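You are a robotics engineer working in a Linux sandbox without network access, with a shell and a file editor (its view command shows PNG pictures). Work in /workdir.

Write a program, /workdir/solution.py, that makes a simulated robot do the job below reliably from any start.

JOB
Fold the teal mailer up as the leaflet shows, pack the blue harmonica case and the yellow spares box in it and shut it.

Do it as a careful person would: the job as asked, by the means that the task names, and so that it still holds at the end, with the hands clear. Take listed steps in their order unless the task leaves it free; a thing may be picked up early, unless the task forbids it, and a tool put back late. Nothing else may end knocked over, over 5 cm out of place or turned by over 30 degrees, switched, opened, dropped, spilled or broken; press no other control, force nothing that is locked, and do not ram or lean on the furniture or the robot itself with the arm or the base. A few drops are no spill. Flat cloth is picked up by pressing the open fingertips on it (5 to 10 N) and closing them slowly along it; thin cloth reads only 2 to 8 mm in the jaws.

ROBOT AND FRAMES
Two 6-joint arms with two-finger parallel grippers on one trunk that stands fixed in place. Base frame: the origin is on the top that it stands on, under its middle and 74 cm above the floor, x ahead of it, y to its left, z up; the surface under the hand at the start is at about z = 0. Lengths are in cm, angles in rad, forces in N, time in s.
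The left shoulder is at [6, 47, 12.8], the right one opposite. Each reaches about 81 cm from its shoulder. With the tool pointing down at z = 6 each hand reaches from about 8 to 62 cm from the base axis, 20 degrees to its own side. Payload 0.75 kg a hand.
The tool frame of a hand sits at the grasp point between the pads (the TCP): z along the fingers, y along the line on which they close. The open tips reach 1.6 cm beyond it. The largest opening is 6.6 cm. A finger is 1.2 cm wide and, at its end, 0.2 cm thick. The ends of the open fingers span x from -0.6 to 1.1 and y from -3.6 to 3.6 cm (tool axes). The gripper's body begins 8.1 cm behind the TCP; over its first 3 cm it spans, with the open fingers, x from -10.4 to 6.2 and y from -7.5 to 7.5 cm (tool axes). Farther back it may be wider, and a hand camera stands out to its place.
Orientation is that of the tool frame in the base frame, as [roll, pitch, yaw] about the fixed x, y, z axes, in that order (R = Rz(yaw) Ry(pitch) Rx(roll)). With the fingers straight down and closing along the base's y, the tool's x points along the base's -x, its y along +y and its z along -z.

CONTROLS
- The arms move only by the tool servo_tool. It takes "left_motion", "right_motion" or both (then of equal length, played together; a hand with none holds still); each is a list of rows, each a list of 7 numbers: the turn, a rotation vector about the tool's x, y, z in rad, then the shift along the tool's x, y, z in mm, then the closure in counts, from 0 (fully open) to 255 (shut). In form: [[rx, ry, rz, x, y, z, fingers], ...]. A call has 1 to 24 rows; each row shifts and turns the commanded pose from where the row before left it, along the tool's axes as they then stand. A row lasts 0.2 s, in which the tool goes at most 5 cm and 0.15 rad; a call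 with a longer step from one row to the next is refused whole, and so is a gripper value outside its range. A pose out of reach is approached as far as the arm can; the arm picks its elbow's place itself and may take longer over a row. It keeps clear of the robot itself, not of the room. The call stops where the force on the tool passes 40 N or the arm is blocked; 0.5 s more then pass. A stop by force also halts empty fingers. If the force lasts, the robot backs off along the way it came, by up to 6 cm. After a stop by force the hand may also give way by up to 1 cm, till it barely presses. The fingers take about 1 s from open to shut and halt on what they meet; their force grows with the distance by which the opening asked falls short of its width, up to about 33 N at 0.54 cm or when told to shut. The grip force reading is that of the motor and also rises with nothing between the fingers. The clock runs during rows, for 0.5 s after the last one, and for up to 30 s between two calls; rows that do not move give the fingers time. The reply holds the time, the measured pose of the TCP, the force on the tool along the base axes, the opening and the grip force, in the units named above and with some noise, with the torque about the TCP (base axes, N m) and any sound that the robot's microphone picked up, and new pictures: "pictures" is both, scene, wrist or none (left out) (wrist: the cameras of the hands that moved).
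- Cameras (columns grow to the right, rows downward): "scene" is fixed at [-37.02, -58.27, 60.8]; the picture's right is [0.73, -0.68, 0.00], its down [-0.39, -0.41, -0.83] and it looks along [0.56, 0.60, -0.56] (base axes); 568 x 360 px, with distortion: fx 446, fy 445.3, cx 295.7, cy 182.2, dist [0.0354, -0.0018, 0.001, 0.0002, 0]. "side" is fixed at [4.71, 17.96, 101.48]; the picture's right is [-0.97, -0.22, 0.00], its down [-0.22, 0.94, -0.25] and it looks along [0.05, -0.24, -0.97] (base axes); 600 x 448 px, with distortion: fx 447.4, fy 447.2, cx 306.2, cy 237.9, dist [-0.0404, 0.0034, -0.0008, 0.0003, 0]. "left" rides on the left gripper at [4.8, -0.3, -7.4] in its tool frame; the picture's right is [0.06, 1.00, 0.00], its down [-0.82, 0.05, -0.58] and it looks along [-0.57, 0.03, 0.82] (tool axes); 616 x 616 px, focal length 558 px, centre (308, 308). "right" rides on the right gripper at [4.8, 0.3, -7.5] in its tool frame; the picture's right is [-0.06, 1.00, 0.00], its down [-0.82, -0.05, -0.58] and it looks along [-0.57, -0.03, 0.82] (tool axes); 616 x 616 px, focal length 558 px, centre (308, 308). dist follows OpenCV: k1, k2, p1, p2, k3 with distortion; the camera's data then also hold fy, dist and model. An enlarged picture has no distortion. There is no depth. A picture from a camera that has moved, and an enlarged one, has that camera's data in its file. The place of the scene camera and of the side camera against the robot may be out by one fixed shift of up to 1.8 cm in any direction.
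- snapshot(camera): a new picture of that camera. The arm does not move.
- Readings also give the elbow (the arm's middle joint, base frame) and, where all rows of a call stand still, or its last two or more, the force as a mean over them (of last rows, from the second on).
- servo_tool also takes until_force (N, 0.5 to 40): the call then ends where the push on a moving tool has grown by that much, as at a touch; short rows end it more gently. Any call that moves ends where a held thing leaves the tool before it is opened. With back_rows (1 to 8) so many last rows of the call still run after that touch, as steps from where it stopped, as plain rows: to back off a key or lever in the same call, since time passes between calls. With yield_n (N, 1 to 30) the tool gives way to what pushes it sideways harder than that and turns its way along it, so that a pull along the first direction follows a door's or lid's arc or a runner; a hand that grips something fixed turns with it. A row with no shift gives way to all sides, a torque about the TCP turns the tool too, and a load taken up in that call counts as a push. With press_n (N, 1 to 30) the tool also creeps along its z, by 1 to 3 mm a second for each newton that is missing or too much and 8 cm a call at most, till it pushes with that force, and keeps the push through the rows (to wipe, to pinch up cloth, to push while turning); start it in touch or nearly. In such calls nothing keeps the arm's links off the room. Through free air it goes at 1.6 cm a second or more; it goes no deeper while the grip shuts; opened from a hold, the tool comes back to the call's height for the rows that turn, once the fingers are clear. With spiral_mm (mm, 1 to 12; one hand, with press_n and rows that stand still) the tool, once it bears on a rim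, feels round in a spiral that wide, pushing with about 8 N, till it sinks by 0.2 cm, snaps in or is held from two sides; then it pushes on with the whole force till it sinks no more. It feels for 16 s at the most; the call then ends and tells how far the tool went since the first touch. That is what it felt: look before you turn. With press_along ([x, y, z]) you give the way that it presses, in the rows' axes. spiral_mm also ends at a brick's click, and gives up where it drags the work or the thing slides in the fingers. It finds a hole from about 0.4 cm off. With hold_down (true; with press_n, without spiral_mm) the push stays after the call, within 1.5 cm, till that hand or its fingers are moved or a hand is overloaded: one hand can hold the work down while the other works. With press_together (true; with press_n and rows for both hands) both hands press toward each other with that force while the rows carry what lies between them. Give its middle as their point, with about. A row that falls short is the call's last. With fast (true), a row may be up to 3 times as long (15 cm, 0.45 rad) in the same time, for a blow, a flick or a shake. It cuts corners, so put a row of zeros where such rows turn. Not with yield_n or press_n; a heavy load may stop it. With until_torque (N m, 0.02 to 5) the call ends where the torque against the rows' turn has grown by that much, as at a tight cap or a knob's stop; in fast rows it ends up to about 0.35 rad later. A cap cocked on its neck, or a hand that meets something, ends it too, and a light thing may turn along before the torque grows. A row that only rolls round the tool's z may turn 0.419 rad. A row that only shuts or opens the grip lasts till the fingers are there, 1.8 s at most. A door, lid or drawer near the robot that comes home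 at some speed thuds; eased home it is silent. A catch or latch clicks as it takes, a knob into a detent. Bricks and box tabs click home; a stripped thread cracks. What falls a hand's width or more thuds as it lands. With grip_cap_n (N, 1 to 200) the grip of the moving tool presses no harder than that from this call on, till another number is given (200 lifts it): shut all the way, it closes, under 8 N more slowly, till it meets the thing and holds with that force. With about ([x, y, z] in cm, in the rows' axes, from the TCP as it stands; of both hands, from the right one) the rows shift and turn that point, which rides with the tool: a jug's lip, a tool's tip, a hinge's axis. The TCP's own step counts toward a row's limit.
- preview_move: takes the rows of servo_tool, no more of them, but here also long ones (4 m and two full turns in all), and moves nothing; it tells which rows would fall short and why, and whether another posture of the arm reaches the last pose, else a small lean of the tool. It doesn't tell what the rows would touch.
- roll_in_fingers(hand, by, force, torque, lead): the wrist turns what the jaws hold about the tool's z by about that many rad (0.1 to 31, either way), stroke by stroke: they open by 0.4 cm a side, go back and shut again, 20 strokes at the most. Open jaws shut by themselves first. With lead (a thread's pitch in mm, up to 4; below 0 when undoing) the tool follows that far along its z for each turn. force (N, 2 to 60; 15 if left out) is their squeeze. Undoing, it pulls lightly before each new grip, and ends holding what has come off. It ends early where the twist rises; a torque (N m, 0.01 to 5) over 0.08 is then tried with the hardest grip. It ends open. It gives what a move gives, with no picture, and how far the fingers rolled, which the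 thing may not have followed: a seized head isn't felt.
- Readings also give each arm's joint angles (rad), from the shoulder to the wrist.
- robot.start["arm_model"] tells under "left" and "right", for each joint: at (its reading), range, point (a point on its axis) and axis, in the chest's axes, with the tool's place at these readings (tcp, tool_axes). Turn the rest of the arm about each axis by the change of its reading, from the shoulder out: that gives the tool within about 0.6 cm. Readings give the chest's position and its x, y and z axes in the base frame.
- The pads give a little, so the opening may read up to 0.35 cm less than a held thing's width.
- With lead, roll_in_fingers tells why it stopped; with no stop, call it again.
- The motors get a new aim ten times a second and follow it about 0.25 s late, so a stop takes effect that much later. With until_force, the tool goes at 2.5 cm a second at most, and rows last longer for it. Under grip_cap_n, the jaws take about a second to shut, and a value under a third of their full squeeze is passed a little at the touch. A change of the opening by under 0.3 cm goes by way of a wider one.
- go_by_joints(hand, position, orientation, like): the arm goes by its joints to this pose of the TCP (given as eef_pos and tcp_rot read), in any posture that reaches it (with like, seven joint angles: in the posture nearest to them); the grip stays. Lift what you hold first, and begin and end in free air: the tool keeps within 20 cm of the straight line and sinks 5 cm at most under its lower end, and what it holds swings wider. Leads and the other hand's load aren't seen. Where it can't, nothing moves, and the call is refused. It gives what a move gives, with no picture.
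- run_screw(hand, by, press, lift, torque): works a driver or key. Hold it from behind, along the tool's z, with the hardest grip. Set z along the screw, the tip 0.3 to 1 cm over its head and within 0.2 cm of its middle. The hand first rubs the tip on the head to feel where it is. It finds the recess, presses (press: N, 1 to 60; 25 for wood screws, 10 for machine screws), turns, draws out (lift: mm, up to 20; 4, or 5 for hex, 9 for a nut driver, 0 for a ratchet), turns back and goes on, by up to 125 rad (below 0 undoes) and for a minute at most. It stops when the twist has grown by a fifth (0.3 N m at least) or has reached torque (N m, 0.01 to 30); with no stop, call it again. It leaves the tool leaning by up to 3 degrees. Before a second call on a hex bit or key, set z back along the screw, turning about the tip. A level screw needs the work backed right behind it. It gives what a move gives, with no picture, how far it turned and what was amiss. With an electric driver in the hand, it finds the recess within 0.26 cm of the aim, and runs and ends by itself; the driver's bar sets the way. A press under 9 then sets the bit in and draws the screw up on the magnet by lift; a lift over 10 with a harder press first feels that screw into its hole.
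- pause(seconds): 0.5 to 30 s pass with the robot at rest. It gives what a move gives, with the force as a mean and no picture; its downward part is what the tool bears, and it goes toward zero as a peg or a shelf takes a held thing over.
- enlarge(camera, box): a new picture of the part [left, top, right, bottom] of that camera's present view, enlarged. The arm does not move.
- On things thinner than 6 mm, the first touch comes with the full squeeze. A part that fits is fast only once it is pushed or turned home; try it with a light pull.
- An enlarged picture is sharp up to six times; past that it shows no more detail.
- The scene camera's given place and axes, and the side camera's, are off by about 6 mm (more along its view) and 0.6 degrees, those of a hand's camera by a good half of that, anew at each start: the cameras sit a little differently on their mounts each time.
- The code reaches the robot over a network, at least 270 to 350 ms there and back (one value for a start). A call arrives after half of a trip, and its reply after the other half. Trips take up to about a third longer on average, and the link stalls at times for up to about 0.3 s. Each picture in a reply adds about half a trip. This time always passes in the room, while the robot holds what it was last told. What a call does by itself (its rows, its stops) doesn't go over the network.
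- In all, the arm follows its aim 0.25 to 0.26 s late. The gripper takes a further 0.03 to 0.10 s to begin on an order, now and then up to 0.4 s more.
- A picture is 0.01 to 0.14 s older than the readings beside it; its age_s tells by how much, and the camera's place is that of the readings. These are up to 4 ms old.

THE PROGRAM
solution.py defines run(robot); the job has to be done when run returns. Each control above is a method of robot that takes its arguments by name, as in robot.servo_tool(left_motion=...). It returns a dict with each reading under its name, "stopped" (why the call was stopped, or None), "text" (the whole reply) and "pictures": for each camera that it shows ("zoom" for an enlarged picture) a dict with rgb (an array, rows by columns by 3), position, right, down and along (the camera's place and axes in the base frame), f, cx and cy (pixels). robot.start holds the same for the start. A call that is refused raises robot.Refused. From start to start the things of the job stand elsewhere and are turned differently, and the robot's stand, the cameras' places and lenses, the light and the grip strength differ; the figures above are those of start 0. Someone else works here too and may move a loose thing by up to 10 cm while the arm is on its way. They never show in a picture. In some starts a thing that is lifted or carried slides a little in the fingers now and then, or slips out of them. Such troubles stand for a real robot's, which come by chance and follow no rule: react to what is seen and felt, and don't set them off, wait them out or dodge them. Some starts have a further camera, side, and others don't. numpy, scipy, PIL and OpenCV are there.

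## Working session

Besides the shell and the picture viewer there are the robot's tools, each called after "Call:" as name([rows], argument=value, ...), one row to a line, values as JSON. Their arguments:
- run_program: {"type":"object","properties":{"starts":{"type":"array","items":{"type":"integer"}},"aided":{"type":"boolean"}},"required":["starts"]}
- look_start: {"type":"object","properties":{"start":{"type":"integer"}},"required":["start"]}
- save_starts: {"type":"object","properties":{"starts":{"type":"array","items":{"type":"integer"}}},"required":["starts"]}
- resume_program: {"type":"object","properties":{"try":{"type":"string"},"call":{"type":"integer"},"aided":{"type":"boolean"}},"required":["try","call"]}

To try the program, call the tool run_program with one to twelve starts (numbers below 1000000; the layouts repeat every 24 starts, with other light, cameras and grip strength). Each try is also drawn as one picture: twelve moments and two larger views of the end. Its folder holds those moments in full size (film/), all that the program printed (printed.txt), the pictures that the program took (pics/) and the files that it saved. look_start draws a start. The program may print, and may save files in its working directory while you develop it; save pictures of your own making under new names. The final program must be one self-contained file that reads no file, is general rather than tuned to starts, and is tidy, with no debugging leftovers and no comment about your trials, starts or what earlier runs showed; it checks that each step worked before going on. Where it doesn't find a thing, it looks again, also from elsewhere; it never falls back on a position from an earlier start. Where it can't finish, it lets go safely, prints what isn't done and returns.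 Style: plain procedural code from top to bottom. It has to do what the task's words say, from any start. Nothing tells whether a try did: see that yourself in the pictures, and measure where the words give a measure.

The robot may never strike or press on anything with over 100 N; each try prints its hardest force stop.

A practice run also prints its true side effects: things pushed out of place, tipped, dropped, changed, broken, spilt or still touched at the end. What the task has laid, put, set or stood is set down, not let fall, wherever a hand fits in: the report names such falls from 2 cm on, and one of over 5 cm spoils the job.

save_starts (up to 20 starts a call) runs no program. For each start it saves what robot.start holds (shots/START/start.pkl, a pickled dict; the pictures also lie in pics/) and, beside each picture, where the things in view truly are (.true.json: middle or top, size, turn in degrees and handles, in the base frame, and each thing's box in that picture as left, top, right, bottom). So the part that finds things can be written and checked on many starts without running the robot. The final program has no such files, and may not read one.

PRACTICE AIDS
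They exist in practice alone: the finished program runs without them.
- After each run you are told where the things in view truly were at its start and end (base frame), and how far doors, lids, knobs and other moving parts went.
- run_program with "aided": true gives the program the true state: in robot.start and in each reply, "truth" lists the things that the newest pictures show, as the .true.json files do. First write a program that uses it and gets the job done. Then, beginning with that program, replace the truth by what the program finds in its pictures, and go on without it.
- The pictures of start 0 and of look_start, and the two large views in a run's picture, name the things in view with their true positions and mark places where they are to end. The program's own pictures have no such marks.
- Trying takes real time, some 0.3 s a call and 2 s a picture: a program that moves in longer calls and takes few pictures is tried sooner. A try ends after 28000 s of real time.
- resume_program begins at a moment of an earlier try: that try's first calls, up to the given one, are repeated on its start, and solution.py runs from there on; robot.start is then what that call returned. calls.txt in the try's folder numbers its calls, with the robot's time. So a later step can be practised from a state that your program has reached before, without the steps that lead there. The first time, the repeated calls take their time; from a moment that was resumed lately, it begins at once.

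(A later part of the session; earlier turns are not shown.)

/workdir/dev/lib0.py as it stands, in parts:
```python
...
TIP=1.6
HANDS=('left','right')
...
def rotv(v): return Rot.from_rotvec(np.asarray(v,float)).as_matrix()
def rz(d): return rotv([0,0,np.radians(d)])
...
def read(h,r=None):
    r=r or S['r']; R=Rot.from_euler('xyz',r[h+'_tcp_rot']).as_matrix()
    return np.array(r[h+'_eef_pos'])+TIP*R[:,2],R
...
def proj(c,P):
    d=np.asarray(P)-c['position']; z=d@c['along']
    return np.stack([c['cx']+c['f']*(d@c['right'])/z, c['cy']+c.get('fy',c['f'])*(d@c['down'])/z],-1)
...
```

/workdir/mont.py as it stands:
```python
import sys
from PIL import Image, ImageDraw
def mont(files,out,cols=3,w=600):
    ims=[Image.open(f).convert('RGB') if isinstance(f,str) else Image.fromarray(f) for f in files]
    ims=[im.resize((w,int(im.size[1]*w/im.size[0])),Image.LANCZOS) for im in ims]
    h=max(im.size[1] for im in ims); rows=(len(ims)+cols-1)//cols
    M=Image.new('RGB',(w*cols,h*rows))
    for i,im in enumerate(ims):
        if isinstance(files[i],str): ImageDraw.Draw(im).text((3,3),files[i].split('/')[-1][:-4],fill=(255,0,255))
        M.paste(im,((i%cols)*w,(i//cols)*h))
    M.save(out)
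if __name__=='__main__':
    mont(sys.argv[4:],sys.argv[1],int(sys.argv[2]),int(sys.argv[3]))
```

View /workdir/v/a.png

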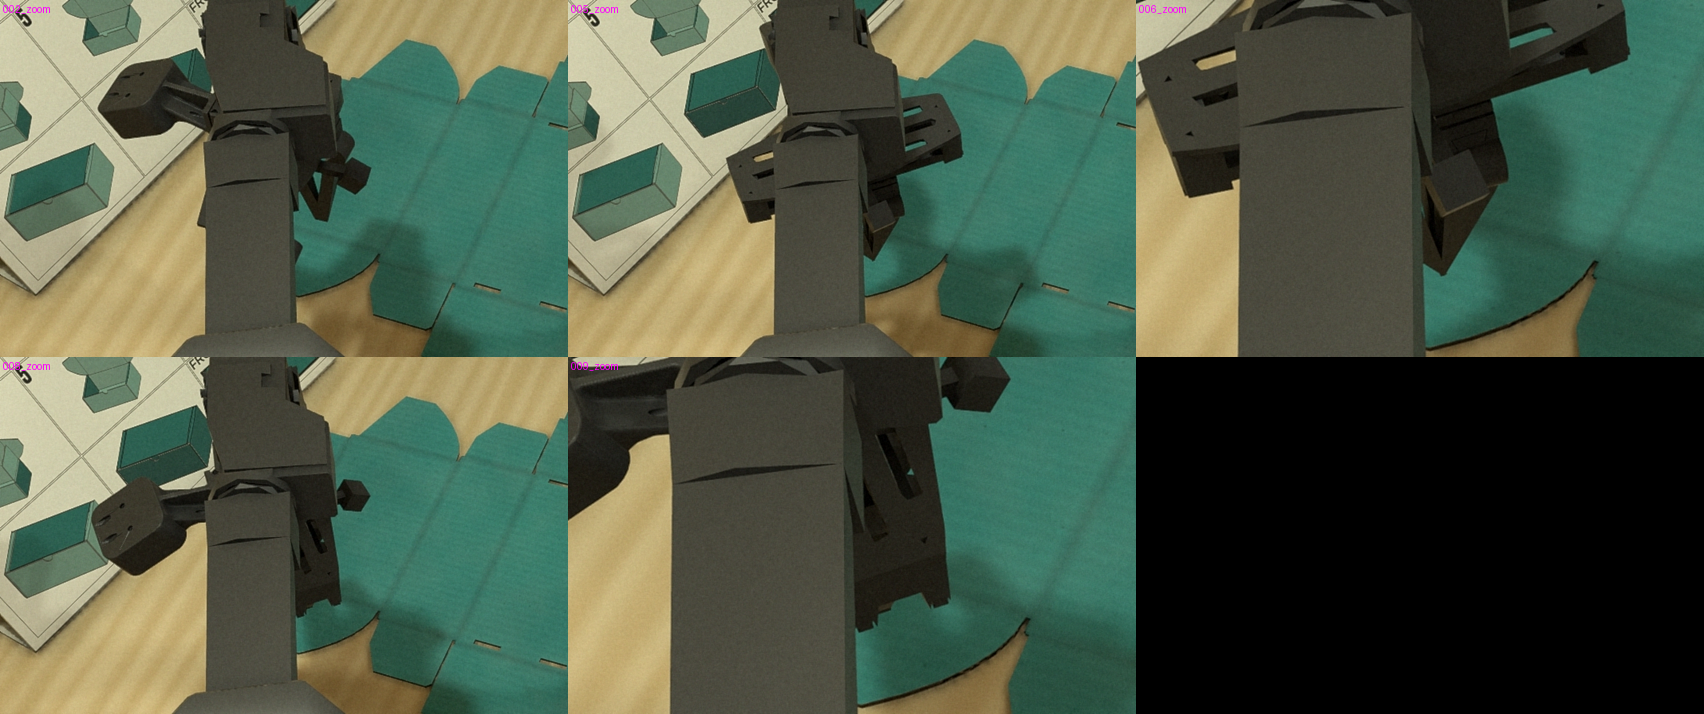

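View /workdir/v/b.png

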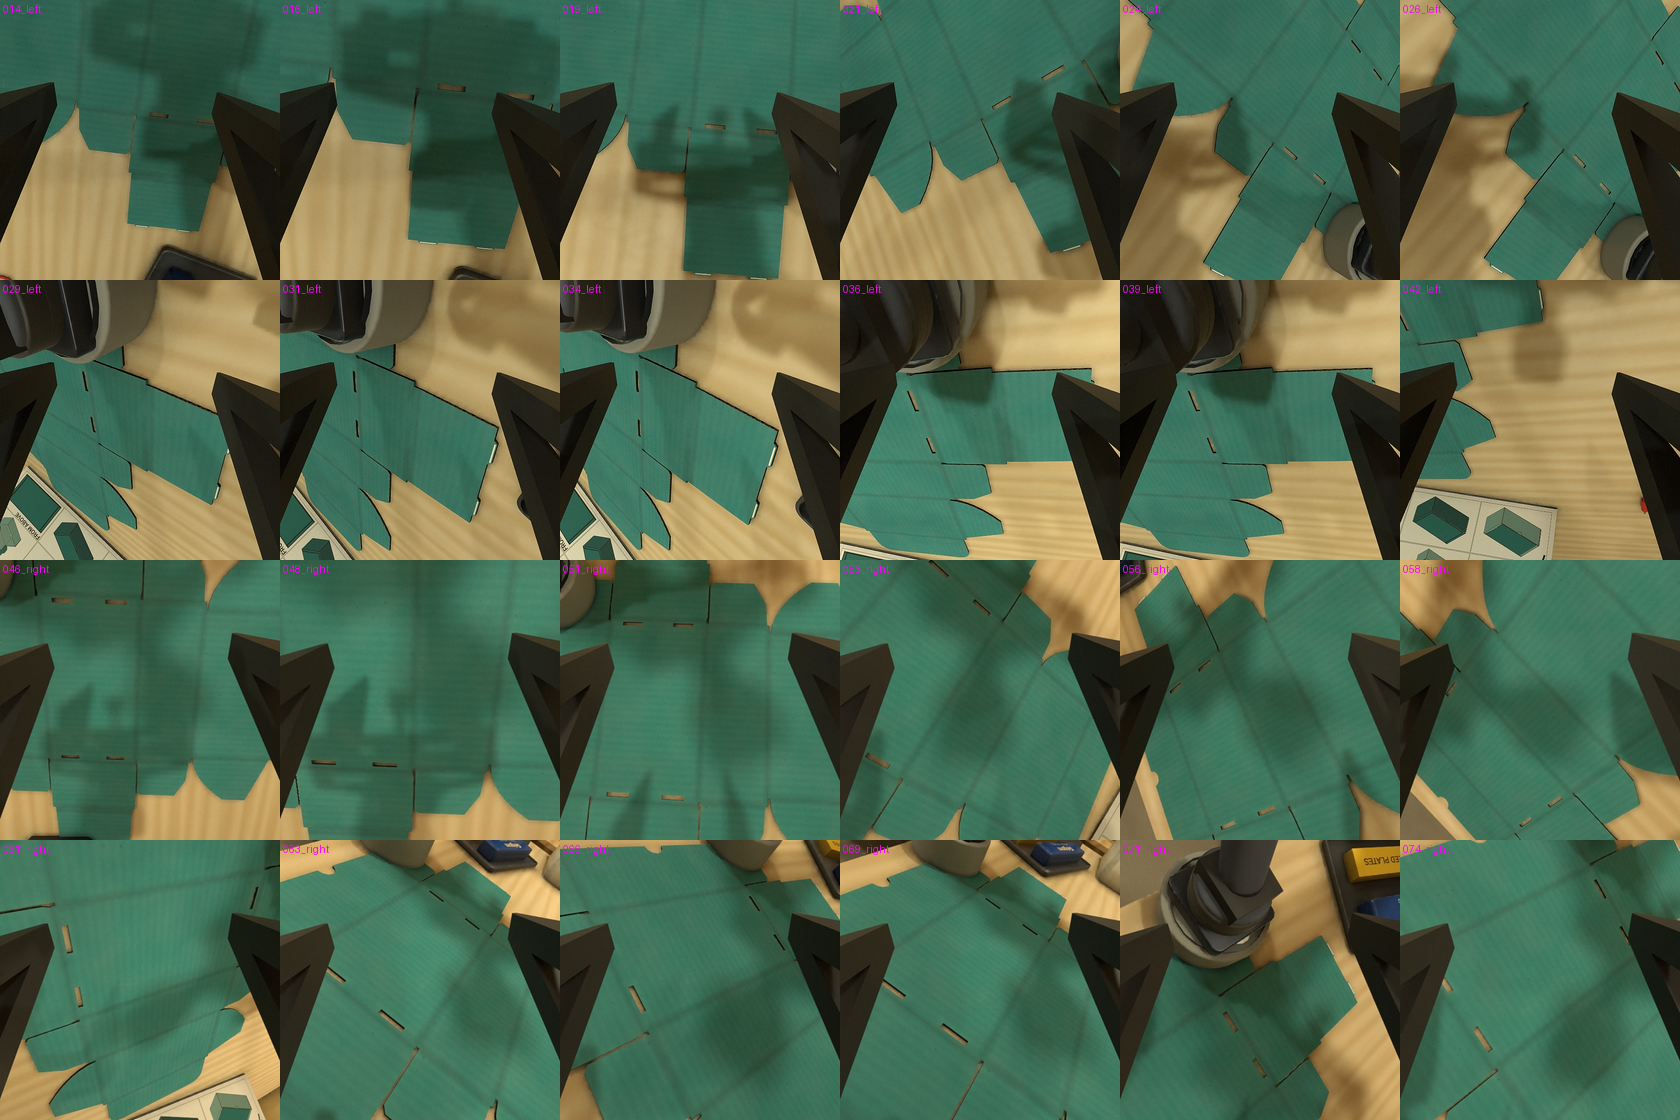

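```bash
cd /workdir && cat > dev/kin.py <<'EOF'
SIDE={'left':1,'right':-1}
LO=np.array([-3.054,-1.815,0.035,-3.054,-1.832,-3.054]); HI=np.array([3.054,1.221,3.106,3.054,2.199,3.054])
UP=np.hypot(30,6); A0=np.arctan2(6,30); FORE=30.; HAND=20.0
def Rx(a): c,s=np.cos(a),np.sin(a); return np.array([[1,0,0],[0,c,-s],[0,s,c]])
def Ry(a): c,s=np.cos(a),np.sin(a); return np.array([[c,0,s],[0,1,0],[-s,0,c]])
def Rz(a): c,s=np.cos(a),np.sin(a); return np.array([[c,-s,0],[s,c,0],[0,0,1]])
TOOL=np.array([[0,0,1.],[0,1,0],[-1,0,0]])
def fk(h,q,full=False):
    m=-SIDE[h]; sh=np.array([6,47*SIDE[h],12.8])
    R1=Rz(m*q[0]); R2=R1@Ry(q[1]); el=sh+R2@[6,0,30]
    R3=R2@Ry(q[2]-np.pi/2); wr=el+R3[:,0]*FORE
    R4=R3@Rx(m*q[3]); R5=R4@Ry(q[4]); R=R5@Rx(m*q[5])@TOOL
    p=wr+R[:,2]*(HAND+TIP)
    if full: return p,R,[sh,sh,el,wr,wr,wr],[m*R1[:,2],R1[:,1],R1[:,1],m*R3[:,0],R4[:,1],m*R5[:,0]],[R1,R2,R3,R4,R5]
    return p,R
def ik(h,p,R,flip=False):
    m=-SIDE[h]; w=p-R[:,2]*(HAND+TIP)-[6,47*SIDE[h],12.8]
    d=np.linalg.norm(w); yaw=np.arctan2(w[1],w[0])
    if d>UP+FORE-0.01: return None
    a=np.arctan2(np.hypot(w[0],w[1]),w[2])-np.arccos((UP**2+d*d-FORE**2)/(2*UP*d))
    bend=np.pi-np.arccos((UP**2+FORE**2-d*d)/(2*UP*FORE))
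    q1=a-A0; q2=bend+A0
    M=(Rz(yaw)@Ry(q1+q2-np.pi/2)).T@R@TOOL.T
    s=-1 if flip else 1
    return np.array([m*yaw,q1,q2,m*np.arctan2(s*M[1,0],-s*M[2,0]),s*np.arccos(np.clip(M[0,0],-1,1)),m*np.arctan2(s*M[0,1],s*M[0,2])])
def joints(r,h): return np.delete(r[h+'_joint angles'],2)
EOF
cat > dev/box.py <<'EOF'
T=0.3
def mirror(half): return half+[(u,-v) for u,v in half[::-1]]
def rect(u0,u1,v0,v1): return [(u0,v0),(u1,v0),(u1,v1),(u0,v1)]
def make_panels():
    P={'floor':(None,None,None,rect(-5.65,5.65,-10.32,10.32))}
    P['FW']=('floor',(-5.65,0),(0,1),mirror([(-5.65,10),(-12.95,10),(-12.95,1.1),(-12.2,0.8),(-11.85,0.01)]))
    P['BW']=('floor',(5.65,0),(0,-1),rect(5.65,12.95,-10,10))
    P['L']=('BW',(12.95,0),(0,-1),rect(12.95,23.92,-9.2,9.2))
    P['TF']=('L',(23.92,0),(0,-1),mirror([(23.92,8.72),(28.2,8.72),(29.1,8.55),(29.85,8.05),(30.35,7.3),(30.52,6.4)]))
    for n,s in (('L',1),('R',-1)):
        ear=[(5.95,10),(5.95,14.8),(6.35,15.2),(11.1,15.2),(12.5,12.8),(12.7,10)]
        wing=[(13.2,9.2),(13.3,10.1),(13.65,11.1),(14.25,12.2),(15.1,13.3),(16.3,14.45),(17.8,15.55),(20.95,15.55),(23.2,9.2)]
        for name,par,v,poly in (('BE','BW',10,ear),('FE','FW',10,[(-a,b) for a,b in ear]),('LW','L',9.2,wing),('OW','floor',10.32,rect(-5.75,5.75,10.32,17.62)),
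                ('WT',n+'OW',17.62,rect(-5.35,5.35,17.62,18.3)),('IW',n+'WT',18.3,[(-5.33,18.3),(5.33,18.3),(5.05,25.4),(-5.05,25.4)])):
            P[n+name]=(par,(0,s*v),(s,0),[(a,s*b) for a,b in poly])
    return P
PANELS=make_panels()
def panel_frames(ang,c=np.zeros(3),B=np.eye(3)):
    F={}
    for n,(par,piv,ax,poly) in PANELS.items():
        if par is None: F[n]=(B,c+B@[0,0,T/2]); continue
        R0,t0=F[par]; piv=np.array([*piv,0.]); H=rotv(np.radians(ang.get(n,0))*np.array([*ax,0.]))
        F[n]=(R0@H,t0+R0@(piv-H@piv))
    return F
def flat_outline(step=0.5):
    pts=[]
    polys={n:np.array(p[3],np.float32) for n,p in PANELS.items()}
    inside=lambda q:any(cv2.pointPolygonTest(p,(float(q[0]),float(q[1])),False)>=0 for p in polys.values())
    for n,p in polys.items():
        for a,b in zip(p,np.roll(p,-1,0)):
            L=np.linalg.norm(b-a)
            if L<0.8: continue
            t=(b-a)/L; nn=np.array([t[1],-t[0]])
            if cv2.pointPolygonTest(p,tuple(map(float,(a+b)/2+0.05*nn)),False)>0: nn=-nn
            k=max(1,int(L/step))
            for i in range(k):
                q=a+(b-a)*(i+.5)/k
                if n[1:]=='IW' and abs(q[1])>25.3 and 1.5<abs(q[0])<4.4: continue
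                if not any(inside(q+d*nn) for d in (0.15,0.5,0.9)): pts.append([*q,*nn,0])
    for su in (1,-1):
        for sv in (1,-1):
            for u in (2.2,2.7,3.2,3.7): pts+=[[su*u,sv*9.43,0,sv,1],[su*u,sv*9.89,0,-sv,1]]
            pts+=[[su*1.78,sv*9.66,su,0,1],[su*4.13,sv*9.66,-su,0,1]]
    return np.array(pts)
EOF
cat > an1.py <<'EOF'
exec(open('dev/lib0.py').read());exec(open('dev/kin.py').read());exec(open('dev/box.py').read())
from scipy.ndimage import map_coordinates
from scipy.optimize import least_squares
from mont import mont
np.set_printoptions(precision=2,suppress=True,linewidth=200)
OUT=flat_outline(0.3)
def fitcam(cam,c,B,draw=None):
    rgb=cv2.GaussianBlur(cam['rgb'].astype(np.float32),(0,0),1.0)
    teal=(rgb[...,1]-rgb[...,0]); ratio=teal/(rgb[...,1]+rgb[...,0]+8); lum=rgb.sum(2)
    fing=cv2.dilate(cv2.erode(((lum<170)&(np.abs(ratio)<0.1)).astype(np.uint8),np.ones((9,9))),np.ones((21,21)))
    P=c+np.c_[OUT[:,:2],np.full(len(OUT),T)]@B.T; N=np.c_[OUT[:,2:4],np.zeros(len(OUT))]@B.T
    def mk(x):
        R=rotv(x[3:]); k=dict(cam); tip=cam['position']+10*cam['along']
        k['position']=tip+R@(cam['position']-tip)+x[:3]
        for a in ('right','down','along'): k[a]=R@cam[a]
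        return k
    x=np.zeros(6)
    for rad in (60,40,25,15,8,5,5):
        k=mk(x); q=proj(k,P); t=proj(k,P+0.05*np.cross(N,[0,0,1]))-q; t/=np.linalg.norm(t,axis=1)[:,None]; n=np.c_[t[:,1],-t[:,0]]
        n*=np.sign(((proj(k,P+0.05*N)-q)*n).sum(1))[:,None]
        ok=((P-k['position'])@k['along']>2)&(q>3).all(1)&(q<612).all(1)&((OUT[:,4]==0)|(rad<10))
        s=np.arange(-rad-3,rad+3.1,0.5); Q=q[:,None]+s[None,:,None]*n[:,None]-0.5
        samp=lambda im,o=1:map_coordinates(im,[Q[...,1],Q[...,0]],order=o,mode='nearest')
        a=np.maximum(samp(teal),0); r=samp(ratio); f=samp(fing,0)
        g=(a[:,4:-8]-a[:,8:-4])*(r[:,:-12]>0.15)*(r[:,12:]<0.2)*(f[:,6:-6]==0)
        i=g.argmax(1); ok&=g.max(1)>5; m=q+s[6:-6][i][:,None]*n
        sig=max(rad/6,0.7)
        fun=lambda x:np.r_[((proj(mk(x),P[ok])-m[ok])*n[ok]).sum(1)/sig,x[:3]/1.,x[3:]/0.1]
        sol=least_squares(fun,x,loss='cauchy'); x=sol.x
    sd=np.sqrt(np.diag(np.linalg.inv(sol.jac.T@sol.jac)))
    if draw is not None:
        im=cam['rgb'].copy()
        for a,o in zip(proj(mk(x),P),ok): cv2.circle(im,tuple(np.clip(a,-99,999).astype(int)),2,(255,0,0) if o else (0,0,255),-1)
        for a in proj(cam,P): cv2.circle(im,tuple(np.clip(a,-99,999).astype(int)),1,(255,255,255),-1)
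        draw.append(im)
    return mk(x),x,sd,ok.sum(),np.median(np.abs(sol.fun))*sig
if __name__=='__main__':
  L=pickle.load(open('runs/005_start9/log.pkl','rb'))
  c=np.array([12.3,-14.1,0]);B=rz(-2.9); D=[]
  for e in L:
    if e['tag']=='calpic':
        r=e['r']; h=list(r['pictures'])[0]; q=joints(r,h); p,R=read(h,r); p2,R2=fk(h,q)
        k,x,sd,n,res=fitcam(r['pictures'][h],c,B,D)
        print(e['n'],h[0],q,'fk',(p2-p),round(np.degrees(Rot.from_matrix(R.T@R2).magnitude()),2),round(np.abs(ik(h,p,R)-q).max(),3),'| d',x[:3],'rot(tool)',np.degrees(R.T@x[3:]),n,round(res,2),round(sd[:3].max(),2))
  mont(D,'v/a.png',6,300)
EOF
python3 an1.py
```

```text
11 l [1.32 0.53 0.86 0.09 1.42 2.89] fk [-0.02 -0.06 -0.1 ] 0.12 0.002 | d [-0.08 -0.22  0.21] rot(tool) [ 1.85 -1.02 -0.87] 144 0.02 0.11
13 l [1.3  0.41 1.36 0.1  1.07 2.83] fk [-0.03 -0.09 -0.05] 0.12 0.003 | d [-0.2  -0.22  0.21] rot(tool) [ 1.81 -1.12  0.  ] 106 0.03 0.05
15 l [1.22 0.05 1.8  0.44 0.61 2.52] fk [-0.03 -0.08 -0.03] 0.06 0.002 | d [-0.43  0.02  0.11] rot(tool) [ 0.58 -0.98  0.62] 137 0.45 0.1
17 l [ 1.34 -0.04  1.98  0.35  0.48  1.96] fk [-0.01 -0.08 -0.01] 0.16 0.003 | d [-0.36  0.15  0.11] rot(tool) [-0.33 -0.55  0.39] 175 0.04 0.05
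19 l [0.94 0.14 1.72 0.68 0.72 2.81] fk [ 0.04 -0.05 -0.03] 0.04 0.003 | d [-0.37 -0.02  0.07] rot(tool) [ 1.02 -0.78  0.34] 193 0.04 0.03
21 l [0.95 0.21 1.58 0.5  0.81 3.05] fk [-0.02 -0.05 -0.05] 0.03 0.001 | d [-0.26 -0.06  0.14] rot(tool) [ 1.33 -0.46  0.27] 201 0.05 0.03
23 l [ 1.74 -0.17  2.41 -0.5   0.28  2.07] fk [-0.05 -0.07  0.01] 0.21 0.006 | d [-0.18  0.24  0.18] rot(tool) [0.24 0.   0.63] 289 0.01 0.02
25 l [ 1.59 -0.2   2.49  0.45  0.15  1.14] fk [ 0.   -0.03 -0.08] 0.14 0.012 | d [-0.33  0.34  0.03] rot(tool) [-0.28  0.51  0.66] 287 0.01 0.02
27 l [ 1.59 -0.2   2.51  0.62  0.1   0.97] fk [-0.03 -0.07  0.  ] 0.09 0.006 | d [-0.4   0.34  0.04] rot(tool) [-0.24  0.67  0.66] 289 0.02 0.02
29 l [ 1.65  0.12  1.81 -0.03  1.02  1.38] fk [-0.05 -0.01 -0.08] 0.17 0.002 | d [0.25 0.12 0.3 ] rot(tool) [-0.45 -1.42 -0.12] 285 0.01 0.03
31 l [ 1.65  0.12  1.81 -0.03  1.02  1.38] fk [-0.02 -0.06 -0.01] 0.03 0.002 | d [0.24 0.12 0.31] rot(tool) [-0.44 -1.41 -0.13] 288 0.02 0.03
33 l [ 1.25 -0.14  1.84  0.06  1.29  0.95] fk [ 0.04 -0.06 -0.06] 0.11 0.003 | d [0.29 0.3  0.32] rot(tool) [-1.26 -1.19 -0.56] 177 0.01 0.07
36 r [ 1.21 -0.07  1.7   0.13  1.18  2.75] fk [-0.05  0.08  0.03] 0.12 0.002 | d [ 0.41 -0.85 -0.92] rot(tool) [ 0.51 -1.6  -2.05] 218 0.05 0.04
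38 r [ 1.16 -0.1   2.03  0.16  0.92  2.65] fk [-0.    0.01 -0.07] 0.02 0.002 | d [ 0.37 -0.9  -0.96] rot(tool) [ 0.72 -1.7  -1.95] 109 0.06 0.07
40 r [ 0.96 -0.46  2.28  0.64  0.74  2.18] fk [ 0.    0.06 -0.02] 0.04 0.002 | d [ 0.15 -0.41 -1.05] rot(tool) [ 1.18 -1.03 -2.07] 149 0.45 0.06
42 r [ 1.11 -0.6   2.44  0.55  0.64  1.65] fk [ 0.    0.02 -0.01] 0.06 0.002 | d [ 0.57 -0.33 -1.02] rot(tool) [ 1.52 -0.36 -2.13] 152 0.05 0.03
44 r [ 0.58 -0.22  2.14  0.85  0.91  2.4 ] fk [ 0.05  0.03 -0.01] 0.05 0.002 | d [-0.33 -0.16 -0.79] rot(tool) [ 0.81 -1.2  -1.99] 231 0.05 0.03
46 r [ 0.73 -0.04  1.84  0.39  0.99  3.06] fk [ 0.03  0.11 -0.02] 0.09 0.003 | d [-0.33 -0.38 -0.8 ] rot(tool) [-0.02 -1.5  -2.05] 194 0.1 0.05
48 r [ 1.83 -0.61  2.55 -0.27  0.76  2.02] fk [-0.01  0.04 -0.02] 0.14 0.003 | d [ 1.29 -0.25 -0.64] rot(tool) [ 1.6  -0.91 -2.22] 276 0.04 0.03
50 r [ 0.   -0.15  2.82  1.14  1.48 -0.04] fk [ 0.07 -0.02  0.01] 0.07 0.003 | d [ 0.28  0.36 -0.28] rot(tool) [ 0.3   1.14 -1.86] 174 0.42 0.03
52 r [ 0.31 -0.1   2.45  0.97  1.51  0.19] fk [0.02 0.03 0.03] 0.13 0.002 | d [ 0.19  0.2  -0.49] rot(tool) [ 0.62  1.2  -1.75] 154 0.04 0.04
54 r [ 0.03 -0.15  2.86  1.19  1.47 -0.04] fk [ 0.04  0.04 -0.03] 0.1 0.005 | d [ 0.32  0.36 -0.23] rot(tool) [ 0.38  1.11 -1.82] 163 0.35 0.05
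56 r [ 1.41 -0.18  2.14  0.82  0.62  1.32] fk [-0.03  0.04 -0.01] 0.11 0.002 | d [ 0.6  -0.26 -0.9 ] rot(tool) [ 1.62  0.06 -2.03] 128 0.03 0.09
58 r [ 0.79 -0.55  2.58  0.95  1.03  0.79] fk [ 0.02  0.04 -0.02] 0.14 0.004 | d [ 0.43 -0.04 -0.79] rot(tool) [ 1.4   0.76 -1.76] 71 0.04 0.06
```

View /workdir/v/a.png

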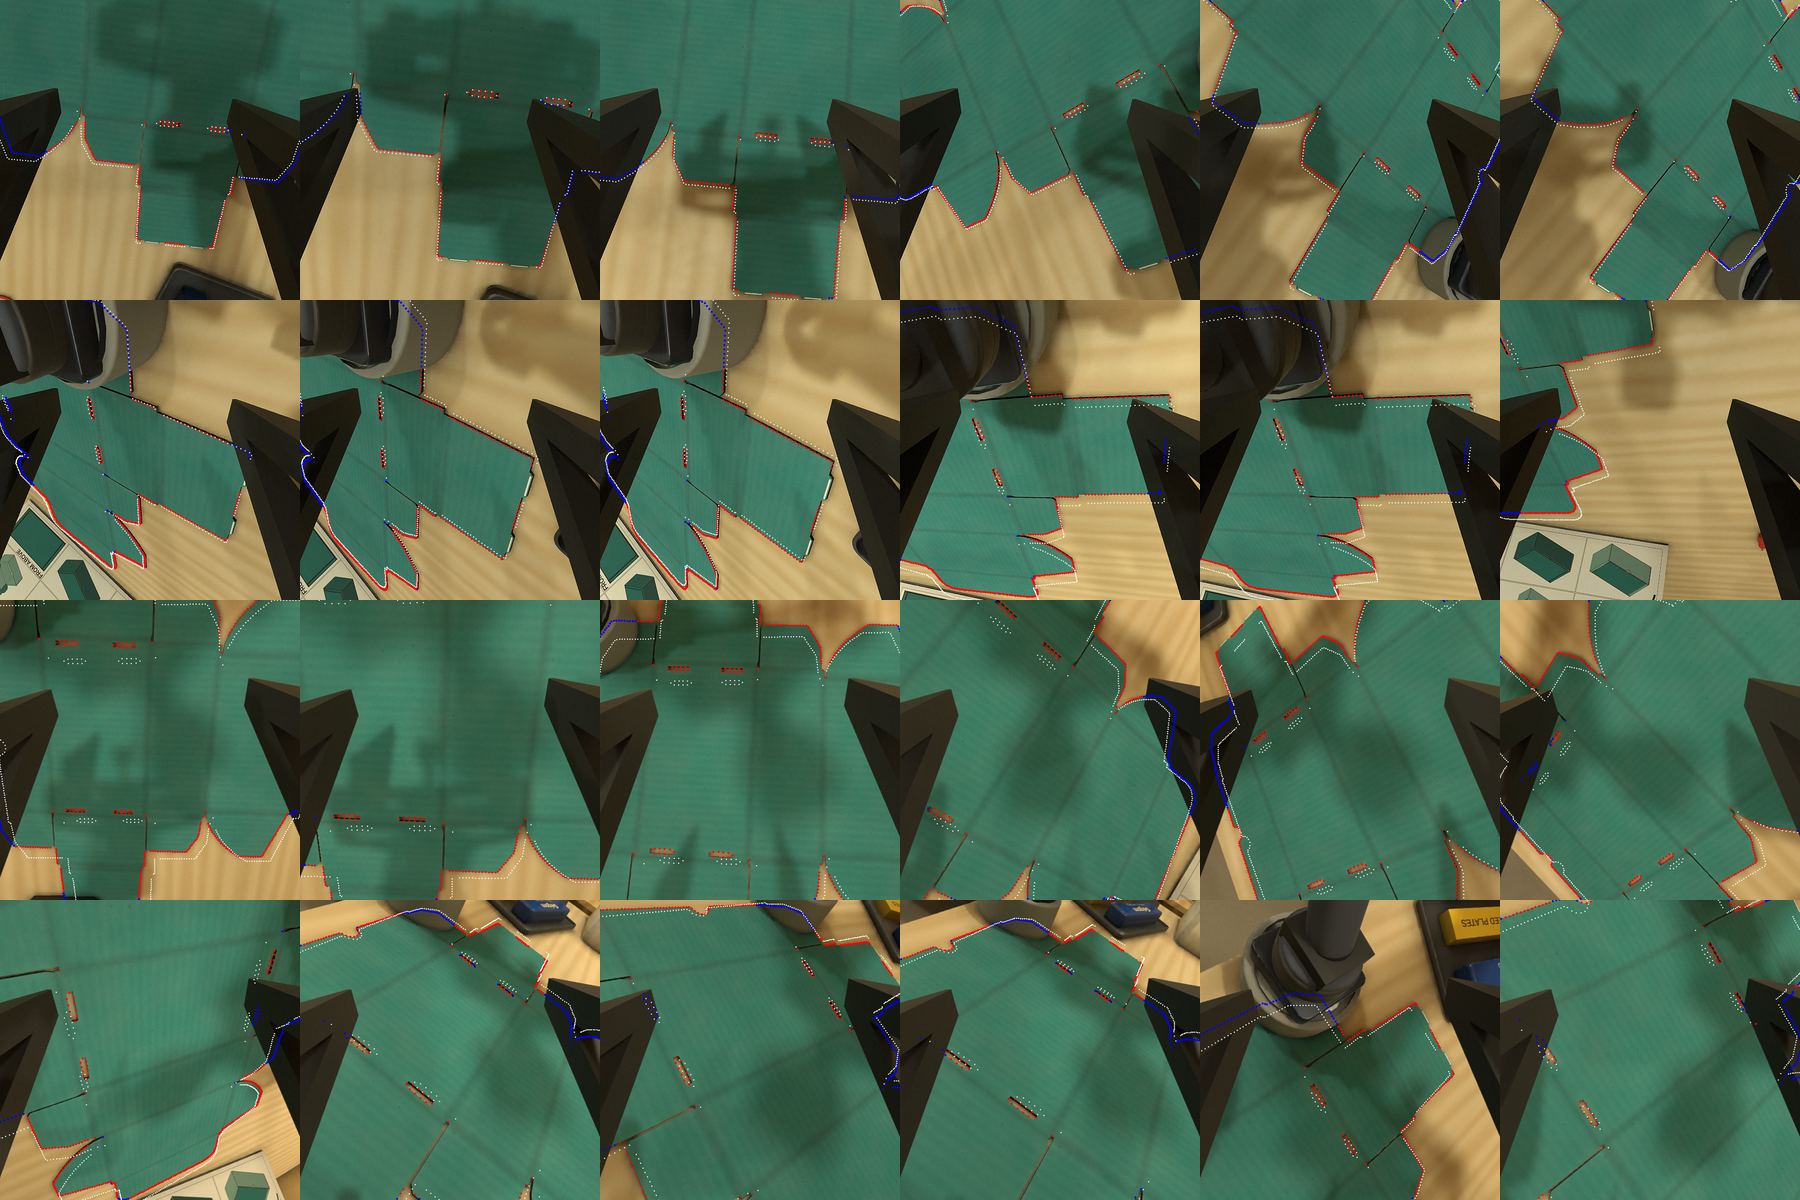

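```bash
cd /workdir && cat > an2.py <<'EOF'
from an1 import *
L=pickle.load(open('runs/005_start9/log.pkl','rb'))
c=np.array([12.3,-14.1,0]);B=rz(-2.9)
for hh in HANDS:
    D=[]
    for e in L:
        if e['tag']=='calpic' and hh in e['r']['pictures']:
            r=e['r']; h=hh; q=joints(r,h); cam=r['pictures'][h]
            k,x,sd,n,res=fitcam(cam,c,B)
            p,R=fk(h,q); C0=np.c_[cam['right'],cam['down'],cam['along']]
            D.append((q,k['position'],np.c_[k['right'],k['down'],k['along']],R.T@(cam['position']-p),R.T@C0))
    mp=np.mean([d[3] for d in D],0); mR=Rot.from_matrix([d[4] for d in D]).mean().as_matrix()
    print(hh,mp.round(3),np.std([d[3] for d in D],0),Rot.from_matrix(mR).as_rotvec().round(4).tolist())
    def fun(x,raw=False):
        out=[]
        for q,P,C,_,_ in D:
            p,R,pts,ax,_=fk(h,q,True)
            tq=np.array([np.cross(p-13*R[:,2]-pts[j],[0,0,-1])@ax[j] for j in range(6)])/30
            p,R=fk(h,q+x[:6]+x[12:18]*tq)
            out.append(np.r_[p+R@(mp+x[6:9])-P,np.degrees(Rot.from_matrix((R@rotv(x[9:12])@mR).T@C).as_rotvec())])
        if raw: return np.array(out)
        return np.r_[(np.array(out)/[.1,.1,.1,.2,.2,.2]).ravel(),x[:6]/0.05,x[6:9]/0.3,x[9:12]/0.006,x[12:]/sg]
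    for sg in (1e-5,0.02):
        s=least_squares(fun,np.zeros(18)); print(np.degrees(s.x[:6]),s.x[6:9],np.degrees(s.x[9:12]),np.degrees(s.x[12:])); print(fun(s.x,True).std(0))
    print(fun(s.x,True))
EOF
python3 an2.py
```

```text
left [ 4.79 -0.28 -9.18] [0.03 0.03 0.02] [-0.4904, -0.4616, 1.4592]
[ 0.53  0.64 -0.75 -1.99  0.57  1.57] [ 0.09  0.34 -0.43] [ 0.24  0.13 -0.06] [-0.  0. -0.  0.  0.  0.]
[0.08 0.08 0.04 0.18 0.15 0.08]
[ 0.55  0.37 -0.24 -1.99  0.54  1.6 ] [ 0.08  0.32 -0.4 ] [ 0.22  0.13 -0.06] [ 0.    0.17 -0.47  0.45  0.34  0.  ]
[0.08 0.08 0.05 0.17 0.16 0.07]
[[-0.07  0.22 -0.12 -0.23 -0.03 -0.01]
 [ 0.04  0.17 -0.05 -0.37 -0.29  0.06]
 [ 0.04  0.04  0.01 -0.12 -0.1   0.1 ]
 [-0.11  0.02 -0.03  0.04  0.4  -0.04]
 [ 0.09 -0.04  0.02  0.13 -0.03  0.07]
 [ 0.06 -0.03 -0.02  0.17 -0.01  0.08]
 [-0.1  -0.06  0.03  0.31  0.11 -0.09]
 [-0.08 -0.02 -0.02  0.1  -0.1  -0.07]
 [-0.1  -0.03  0.01  0.05  0.05 -0.09]
 [-0.06  0.04 -0.01 -0.01 -0.09 -0.11]
 [-0.05  0.01  0.04  0.   -0.01 -0.02]
 [ 0.12  0.01  0.06 -0.03  0.05  0.05]]
right [ 4.84  0.27 -9.11] [0.05 0.03 0.04] [-0.4697, -0.4986, 1.5766]
[-0.47  0.48 -0.31 -0.33  1.38 -2.16] [-0.67  0.05  0.42] [ 0.35  0.01 -0.04] [ 0. -0.  0. -0.  0.  0.]
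[0.05 0.14 0.09 0.13 0.1  0.06]
[-0.48  0.56 -0.4  -0.41  1.39 -2.15] [-0.65  0.05  0.42] [ 0.33  0.07 -0.04] [ 0.   -0.1   0.1  -0.42  0.46  0.  ]
[0.06 0.14 0.08 0.13 0.1  0.06]
[[-0.02 -0.02  0.03 -0.13  0.03 -0.13]
 [-0.1  -0.04  0.06 -0.12 -0.05 -0.02]
 [-0.08  0.02 -0.    0.14 -0.01 -0.02]
 [-0.1   0.08  0.06  0.21  0.16  0.03]
 [-0.03 -0.18 -0.12 -0.11  0.07 -0.05]
 [-0.04 -0.2  -0.12 -0.15  0.09 -0.08]
 [-0.17  0.23  0.11  0.18  0.11  0.04]
 [ 0.01 -0.15 -0.09 -0.07 -0.12 -0.02]
 [-0.02 -0.1  -0.01  0.01 -0.12  0.08]
 [-0.05 -0.12 -0.14 -0.1  -0.15  0.07]
 [-0.16  0.25 -0.06  0.08 -0.01  0.  ]
 [-0.16  0.04  0.05  0.07 -0.07  0.02]]
```

```bash
cd /workdir && cat > dev/lib1.py <<'EOF'
import numpy as np, pickle, time, cv2
from scipy.spatial.transform import Rotation as Rot
TIP=1.6
HANDS=('left','right')
S={'dq':{h:np.zeros(6) for h in HANDS},'cmd':{},'aim':{},'bias':{h:np.zeros(3) for h in HANDS}}
LOG=[]
np.set_printoptions(precision=2,suppress=True,linewidth=200)
def unit(v):
    v=np.asarray(v,float); return v/np.linalg.norm(v)
def rotv(v): return Rot.from_rotvec(np.asarray(v,float)).as_matrix()
def rz(d): return rotv([0,0,np.radians(d)])
def ry(d): return rotv([0,np.radians(d),0])
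def rx(d): return rotv([np.radians(d),0,0])
def frame(z,x):
    z=unit(z); x=np.asarray(x,float); x=unit(x-z*(x@z)); return np.column_stack([x,np.cross(z,x),z])
DOWN=np.diag([-1.,1,-1])
def tool(head,tilt=0,side=0):
    """head: where the camera looks; tilt: tips go that way; side: tips go to the left of it."""
    return rz(head)@rx(side)@ry(-tilt)@DOWN
def rawpose(h,r=None):
    r=r or S['r']; R=Rot.from_euler('xyz',r[h+'_tcp_rot']).as_matrix()
    return np.array(r[h+'_eef_pos'])+TIP*R[:,2],R
def true_of(h,p,R): return fk(h,ik(h,p,R)+S['dq'][h])
def read(h,r=None): return true_of(h,*rawpose(h,r))
def begin(robot,resume=None):
    S['robot']=robot; S['r']=robot.start; S['n']=0
    for h in HANDS: S['cmd'][h]=rawpose(h); S['aim'][h]=(*read(h),0)
    S['truth']={t['name']:t for t in robot.start.get('truth',[])}
    S['cams']=robot.start['pictures']
    if resume:
        L=pickle.load(open(f'/workdir/runs/{resume[0]}/log.pkl','rb'))
        e=[e for e in L if e['n']<=resume[1]][-1]
        S.update(e['S']); S['n']=resume[1]
def note(r,tag):
    S['n']+=1
    if 'left_eef_pos' in r: S['r']=r
    if r.get('pictures'):
        for t in r.get('truth',[]): S['truth'][t['name']]=t
    LOG.append(dict(n=S['n'],tag=tag,r=r,S={k:dict(S[k]) for k in ('cmd','aim','dq','bias','truth','cams','r')}))
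def save(): pickle.dump(LOG,open('log.pkl','wb'))
def show(tag,hands=HANDS):
    r=S['r']; s=f"{S['n']} t={r['clock']} {tag}"
    for h in hands:
        p,R=read(h); e=p-S['aim'][h][0]
        if 'c' in S: p=S['B'].T@(p-S['c']); e=S['B'].T@e
        s+=f" | {h[0]} {p.round(2)} e={e.round(2)} F={np.round(r[h+'_ft_force']).astype(int)} w={r[h+'_width']}"
    extra=[l for l in r['text'].split('\n') if not l.startswith(('left_','right_','chest','clock','left joints','right joints'))]
    print(s,r['stopped'] or '',*extra)
def play(steps,tag='',**kw):
    N=max(len(s) for s in steps.values())
    steps={h:s+[s[-1]]*(N-len(s)) for h,s in steps.items()}
    for a in range(0,N,24):
        args={}
        for h in steps:
            rows=[]
            for aim in steps[h][a:a+24]:
                q=ik(h,aim[0]+S['bias'][h],aim[1])
                if q is None or (q-S['dq'][h]<LO).any() or (q-S['dq'][h]>HI).any(): raise Exception(f'unreachable {tag} {h} {aim[0]} {q}')
                p,R=fk(h,q-S['dq'][h]); p0,R0=S['cmd'][h]
                rows.append([float(x) for x in (*Rot.from_matrix(R0.T@R).as_rotvec(),*(10*R0.T@(p-TIP*R[:,2]-p0+TIP*R0[:,2])),aim[2])]); S['cmd'][h]=(p,R); S['aim'][h]=aim
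            args[h+'_motion']=rows
        k2={k:v for k,v in kw.items() if k!='pictures' or a+24>=N}
        r=S['robot'].servo_tool(**args,**k2); note(r,tag)
        if r['stopped']: break
        if a+24<N and len(r['text'].split('\n'))>21: show(tag,list(steps))
    show(tag,list(steps)); return r
def move(left=None,right=None,speed=15,turn=0.13,tag='',joint=False,**kw):
    ways={h:w if isinstance(w,list) else [w] for h,w in (('left',left),('right',right)) if w is not None}
    K=max(len(w) for w in ways.values()); steps={h:[] for h in ways}; cur={h:S['aim'][h] for h in ways}
    for k in range(K):
        goal={}; n=1; fn={}
        for h,w in ways.items():
            g=w[min(k,len(w)-1)]; g=tuple(g)+(None,)*(3-len(g))
            goal[h]=tuple(c if x is None else x for c,x in zip(cur[h],g)); goal[h]=(np.array(goal[h][0],float),*goal[h][1:])
            p,R,_=cur[h]; p1,R1,_=goal[h]
            if joint:
                q0,q1=ik(h,p,R),ik(h,p1,R1)
                if q1 is None: raise Exception(f'unreachable {tag} {h} {p1}')
                fn[h]=lambda t,h=h,q0=q0,q1=q1,p=p,p1=p1:(p+(p1-p)*t,fk(h,q0+(q1-q0)*t)[1])
            else:
                rv=Rot.from_matrix(R.T@R1).as_rotvec(); fn[h]=lambda t,p=p,p1=p1,R=R,rv=rv:(p+(p1-p)*t,R@rotv(rv*t))
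            Rs=[fn[h](t/10)[1] for t in range(11)]
            n=max(n,np.linalg.norm(p1-p)/(speed*0.2),10*max(Rot.from_matrix(a.T@b).magnitude() for a,b in zip(Rs,Rs[1:]))/turn)
        n=int(np.ceil(n-1e-6))
        for h in ways: steps[h]+=[(*fn[h](i/n),goal[h][2]) for i in range(1,n+1)]
        cur=goal
    return play(steps,tag,**kw)
def proj(c,P):
    d=np.asarray(P)-c['position']; z=d@c['along']
    return np.stack([c['cx']+c['f']*(d@c['right'])/z, c['cy']+c.get('fy',c['f'])*(d@c['down'])/z],-1)
def angles(r):
    s=''
    for t in sorted(r.get('truth',[]),key=lambda t:t['name']):
        if t['name']=='teal mailer': s+=f" box{t['centre']} yaw{t['yaw']+90} tilt{t['tilt']}"
        elif 'now' in t: s+=' '+''.join(w[0] for w in t['name'].split()[2:]).upper()+f"={t['now']:.0f}"
    return s
def zoom(cam,P,rad,tag=''):
    c=S['cams'][cam]; q=proj(c,P); k=rad*c['f']/np.linalg.norm(P-c['position'])
    H,W=c['rgb'].shape[:2]
    b=[int(np.clip(q[0]-k*1.3,0,W-20)),int(np.clip(q[1]-k*0.9,0,H-20)),int(np.clip(q[0]+k*1.3,20,W)),int(np.clip(q[1]+k*0.9,20,H))]
    r=S['robot'].enlarge(camera=cam,box=b); note(r,tag); print('  ',S['n'],cam,tag,angles(r)); return r
def snap(cam,tag=''):
    r=S['robot'].snapshot(camera=cam); note(r,tag); print('  ',S['n'],cam,tag,angles(r)); return r
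def boxframe():
    t=S['truth']['teal mailer']; S['c'],S['yaw']=np.array([*t['centre'][:2],0.]),t['yaw']+90; S['B']=rz(S['yaw']); return S['c'],S['B']
def at(u,v,z,head=None,tilt=0,side=0,g=None):
    return (S['c']+S['B']@[u,v,z],None if head is None else S['B']@tool(head,tilt,side),g)
def run(robot):
    try: main(robot)
    finally: save()
DQ9={'left':np.radians([0.53,0.64,-0.75,-1.99,0.57,1.57]),'right':np.radians([-0.47,0.48,-0.31,-0.33,1.38,-2.16])}
EOF
cat > dev/e2.py <<'EOF'
def main(robot):
    S['dq']=DQ9
    begin(robot)
    move(left=([24,12,12],tool(-90),255),right=([24,-12,16],tool(90,55),0),joint=True)
    snap('right')
    r=robot.enlarge(camera='right',box=[180,180,436,436]); note(r,'')
    move(left=([24,12,12],tool(-90),0)); move(left=[(None,)]*5)
    r=robot.enlarge(camera='right',box=[180,180,436,436]); note(r,'')
    move(left=([24,12,12],tool(0),255))
    snap('right')
    r=robot.enlarge(camera='right',box=[180,180,436,436]); note(r,'')
    move(right=([24,-24,24],)); snap('right')
    move(left=([24,12,12],tool(-90),255)); snap('right'); snap('left')
EOF
cat dev/lib1.py dev/kin.py dev/box.py dev/e2.py > solution.py
```

```text
(no output)
```

Call:
run_program(starts=[9], aided=true)

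```text
start 9: the program ran to its end; ended at 22 s after 14 calls; force stops 0; side effects: none; picture: runs/006_start9/film.png
truly, at the start (base frame, cm): teal mailer middle [12.3, -14.1, 0.2], turned -93.0 degrees; blue harmonica case middle [12.8, 26.3, 1.8], turned -109.0 degrees; teal mailer inside top [12.7, -14.2, 0.3], turned -93.0 degrees; yellow spares box middle [6.0, 28.7, 1.3], turned -109.0 degrees; teal mailer left lid wing middle [31.2, -3.1, 0.2], turned to 0.0 degrees (shut 90.0, open 0.0); teal mailer lid middle [30.7, -15.0, 0.2], turned to -0.0 degrees (shut 90.0, open 0.0); teal mailer tuck flap middle [39.5, -15.5, 0.2], turned to -0.0 degrees (shut 90.0, open 0.0); teal mailer left back ear middle [22.0, -2.1, 0.2], turned to 0.0 degrees (shut 90.0, open 0.0); mailer leaflet middle [55.9, -16.1, 13.3], turned -106.0 degrees; teal mailer back wall middle [21.6, -14.6, 0.2], turned to -0.0 degrees (shut 90.0, open 0.0); teal mailer right lid wing middle [30.1, -26.9, 0.2], turned to 0.0 degrees (shut 90.0, open 0.0); teal mailer left outer wall middle [13.0, -0.2, 0.2], turned to -0.0 degrees (shut 90.0, open 0.0); teal mailer right back ear middle [20.8, -27.1, 0.2], turned to 0.0 degrees (shut 90.0, open 0.0); teal mailer left wall top middle [13.2, 3.8, 0.2], turned to 0.0 degrees (shut 90.0, open 0.0); teal mailer left inner wall middle [13.4, 7.7, 0.2], turned to 0.0 degrees (shut 90.0, open 0.0); red patch lead middle [41.2, 24.2, 0.3]
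truly, at the end (base frame, cm): teal mailer middle [12.3, -14.1, 0.2], turned -93.0 degrees; blue harmonica case middle [12.8, 26.3, 1.8], turned -109.0 degrees; teal mailer inside top [12.7, -14.2, 0.3], turned -93.0 degrees; yellow spares box middle [6.0, 28.7, 1.3], turned -109.0 degrees; teal mailer left inner wall middle [13.4, 7.7, 0.2], turned to 0.0 degrees (shut 90.0, open 0.0); teal mailer left wall top middle [13.2, 3.8, 0.2], turned to 0.0 degrees (shut 90.0, open 0.0); teal mailer left back ear middle [22.0, -2.1, 0.2], turned to 0.0 degrees (shut 90.0, open 0.0); teal mailer left outer wall middle [13.0, -0.2, 0.2], turned to -0.0 degrees (shut 90.0, open 0.0); teal mailer left lid wing middle [31.2, -3.1, 0.2], turned to 0.0 degrees (shut 90.0, open 0.0); teal mailer right back ear middle [20.8, -27.1, 0.2], turned to 0.0 degrees (shut 90.0, open 0.0); red patch lead middle [41.2, 24.2, 0.3]; goods tray middle [9.4, 27.5, 0.6], turned 161.0 degrees; teal mailer right lid wing middle [30.1, -26.9, 0.2], turned to 0.0 degrees (shut 90.0, open 0.0); teal mailer back wall middle [21.6, -14.6, 0.2], turned to -0.0 degrees (shut 90.0, open 0.0); teal mailer lid middle [30.7, -15.0, 0.2], turned to -0.0 degrees (shut 90.0, open 0.0); teal mailer right outer wall middle [11.6, -28.1, 0.2], turned to -0.0 degrees (shut 90.0, open 0.0)
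truly, parts that move: teal mailer left lid wing turns from 90 (shut) to 0 (open) degrees: 0 at the start, 0 to 0 on the way, 0 at the end; teal mailer lid turns from 90 (shut) to 0 (open) degrees: -0 at the start, -0 to -0 on the way, -0 at the end; teal mailer tuck flap turns from 90 (shut) to 0 (open) degrees: -0 at the start, -0 to -0 on the way, -0 at the end; teal mailer left back ear turns from 90 (shut) to 0 (open) degrees: 0 at the start, 0 to 0 on the way, 0 at the end; teal mailer back wall turns from 90 (shut) to 0 (open) degrees: -0 at the start, -0 to -0 on the way, -0 at the end; teal mailer right lid wing turns from 90 (shut) to 0 (open) degrees: 0 at the start, 0 to 0 on the way, 0 at the end; teal mailer left outer wall turns from 90 (shut) to 0 (open) degrees: -0 at the start, -0 to -0 on the way, -0 at the end; teal mailer right back ear turns from 90 (shut) to 0 (open) degrees: 0 at the start, 0 to 0 on the way, 0 at the end
1 t=5.1  | l [24.21 12.09 12.48] e=[0.21 0.09 0.48] F=[ 2 -2  6] w=0.0 | r [ 24.11 -11.96  15.78] e=[ 0.11  0.04 -0.22] F=[11  8  0] w=6.61 
   2 right   box[12.3, -14.1, 0.2] yaw-3.0 tilt0 BW=-0 LBE=0 LIW=0 LLW=0 LOW=-0 LWT=0 L=-0 RBE=0 RLW=0 TF=-0
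4 t=8.4  | l [24.17 12.08 12.43] e=[0.17 0.08 0.43] F=[-2  3 -2] w=6.61 
5 t=10.3  | l [24.18 12.08 12.44] e=[0.18 0.08 0.44] F=[-4  4 -2] w=6.61 
7 t=14.3  | l [24.05 11.99 12.32] e=[ 0.05 -0.01  0.32] F=[-1 -1  4] w=0.0 
   8 right   box[12.3, -14.1, 0.2] yaw-3.0 tilt0 BW=-0 LBE=0 LIW=0 LLW=0 LOW=-0 LWT=0 L=-0 RBE=0 RLW=0 TF=-0
10 t=17.1  | r [ 23.93 -24.04  23.56] e=[-0.07 -0.04 -0.44] F=[ 3  3 -8] w=6.61 
   11 right   box[12.3, -14.1, 0.2] yaw-3.0 tilt0 BW=-0 LBE=0 LIW=0 LLW=0 LOW=-0 LWT=0 L=-0 RBE=0 RLW=0 ROW=-0
12 t=21.2  | l [24.05 12.04 12.2 ] e=[0.05 0.04 0.2 ] F=[ 2 -5  5] w=0.0 
   13 right   box[12.3, -14.1, 0.2] yaw-3.0 tilt0 BW=-0 LBE=0 LIW=0 LLW=0 LOW=-0 LWT=0 L=-0 RBE=0 RLW=0 ROW=-0
   14 left   box[12.3, -14.1, 0.2] yaw-3.0 tilt0 BW=-0 LBE=0 LIW=0 LLW=0 LOW=-0 LWT=0 L=-0 RBE=0 RLW=0 ROW=-0
```

```bash
cd /workdir && cat > base.py <<'EOF'
for f in ('lib1','kin','box'): exec(open(f'/workdir/dev/{f}.py').read())
from mont import mont
EOF
cat > an3.py <<'EOF'
from base import *
S['dq']=DQ9
L=pickle.load(open('runs/006_start9/log.pkl','rb'))
ims=[]
for e in L:
    r=e['r']
    if 'left_eef_pos' in r: S['r']=r
    for k,c in r.get('pictures',{}).items():
        im=(255*(c['rgb']/255.)**0.55).astype(np.uint8)
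        if k!='left':
            p,R=read('left'); pr,Rr=read('right'); p0,R0=rawpose('right')
            c=dict(c); c['position']=pr+Rr@(R0.T@(c['position']-p0)+[-0.67,0.05,0.42])
            for a in ('right','down','along'): c[a]=Rr@rx(0.35)@R0.T@c[a]
            ax=R[:,0] if abs(R[0,0])>0.7 else R[:,1]
            half=6 if k=='zoom' else 13
            a,b=np.meshgrid(np.linspace(-half,half,600),np.linspace(-2*half+1,1,600))
            q=(proj(c,p+a[...,None]*ax+b[...,None]*R[:,2])-.5).astype(np.float32)
            im=cv2.remap(im,q[...,0],q[...,1],1)
            for i in range(0,2*half+1,1 if k=='zoom' else 2):
                j=min(599,int((i+(half==13))*300/half)); im[j,::5]=255; im[::5,j]=255
                cv2.putText(im,str(i+(half==13)-half),(j,12),0,.4,(255,0,0)); cv2.putText(im,str(i+(half==13)-2*half+1),(0,j),0,.4,(255,0,0))
        ims.append(im)
mont([ims[i] for i in (1,2,4,5,6,7)],'v/a.png',3,600)
EOF
python3 an3.py
```

```text
(no output)
```

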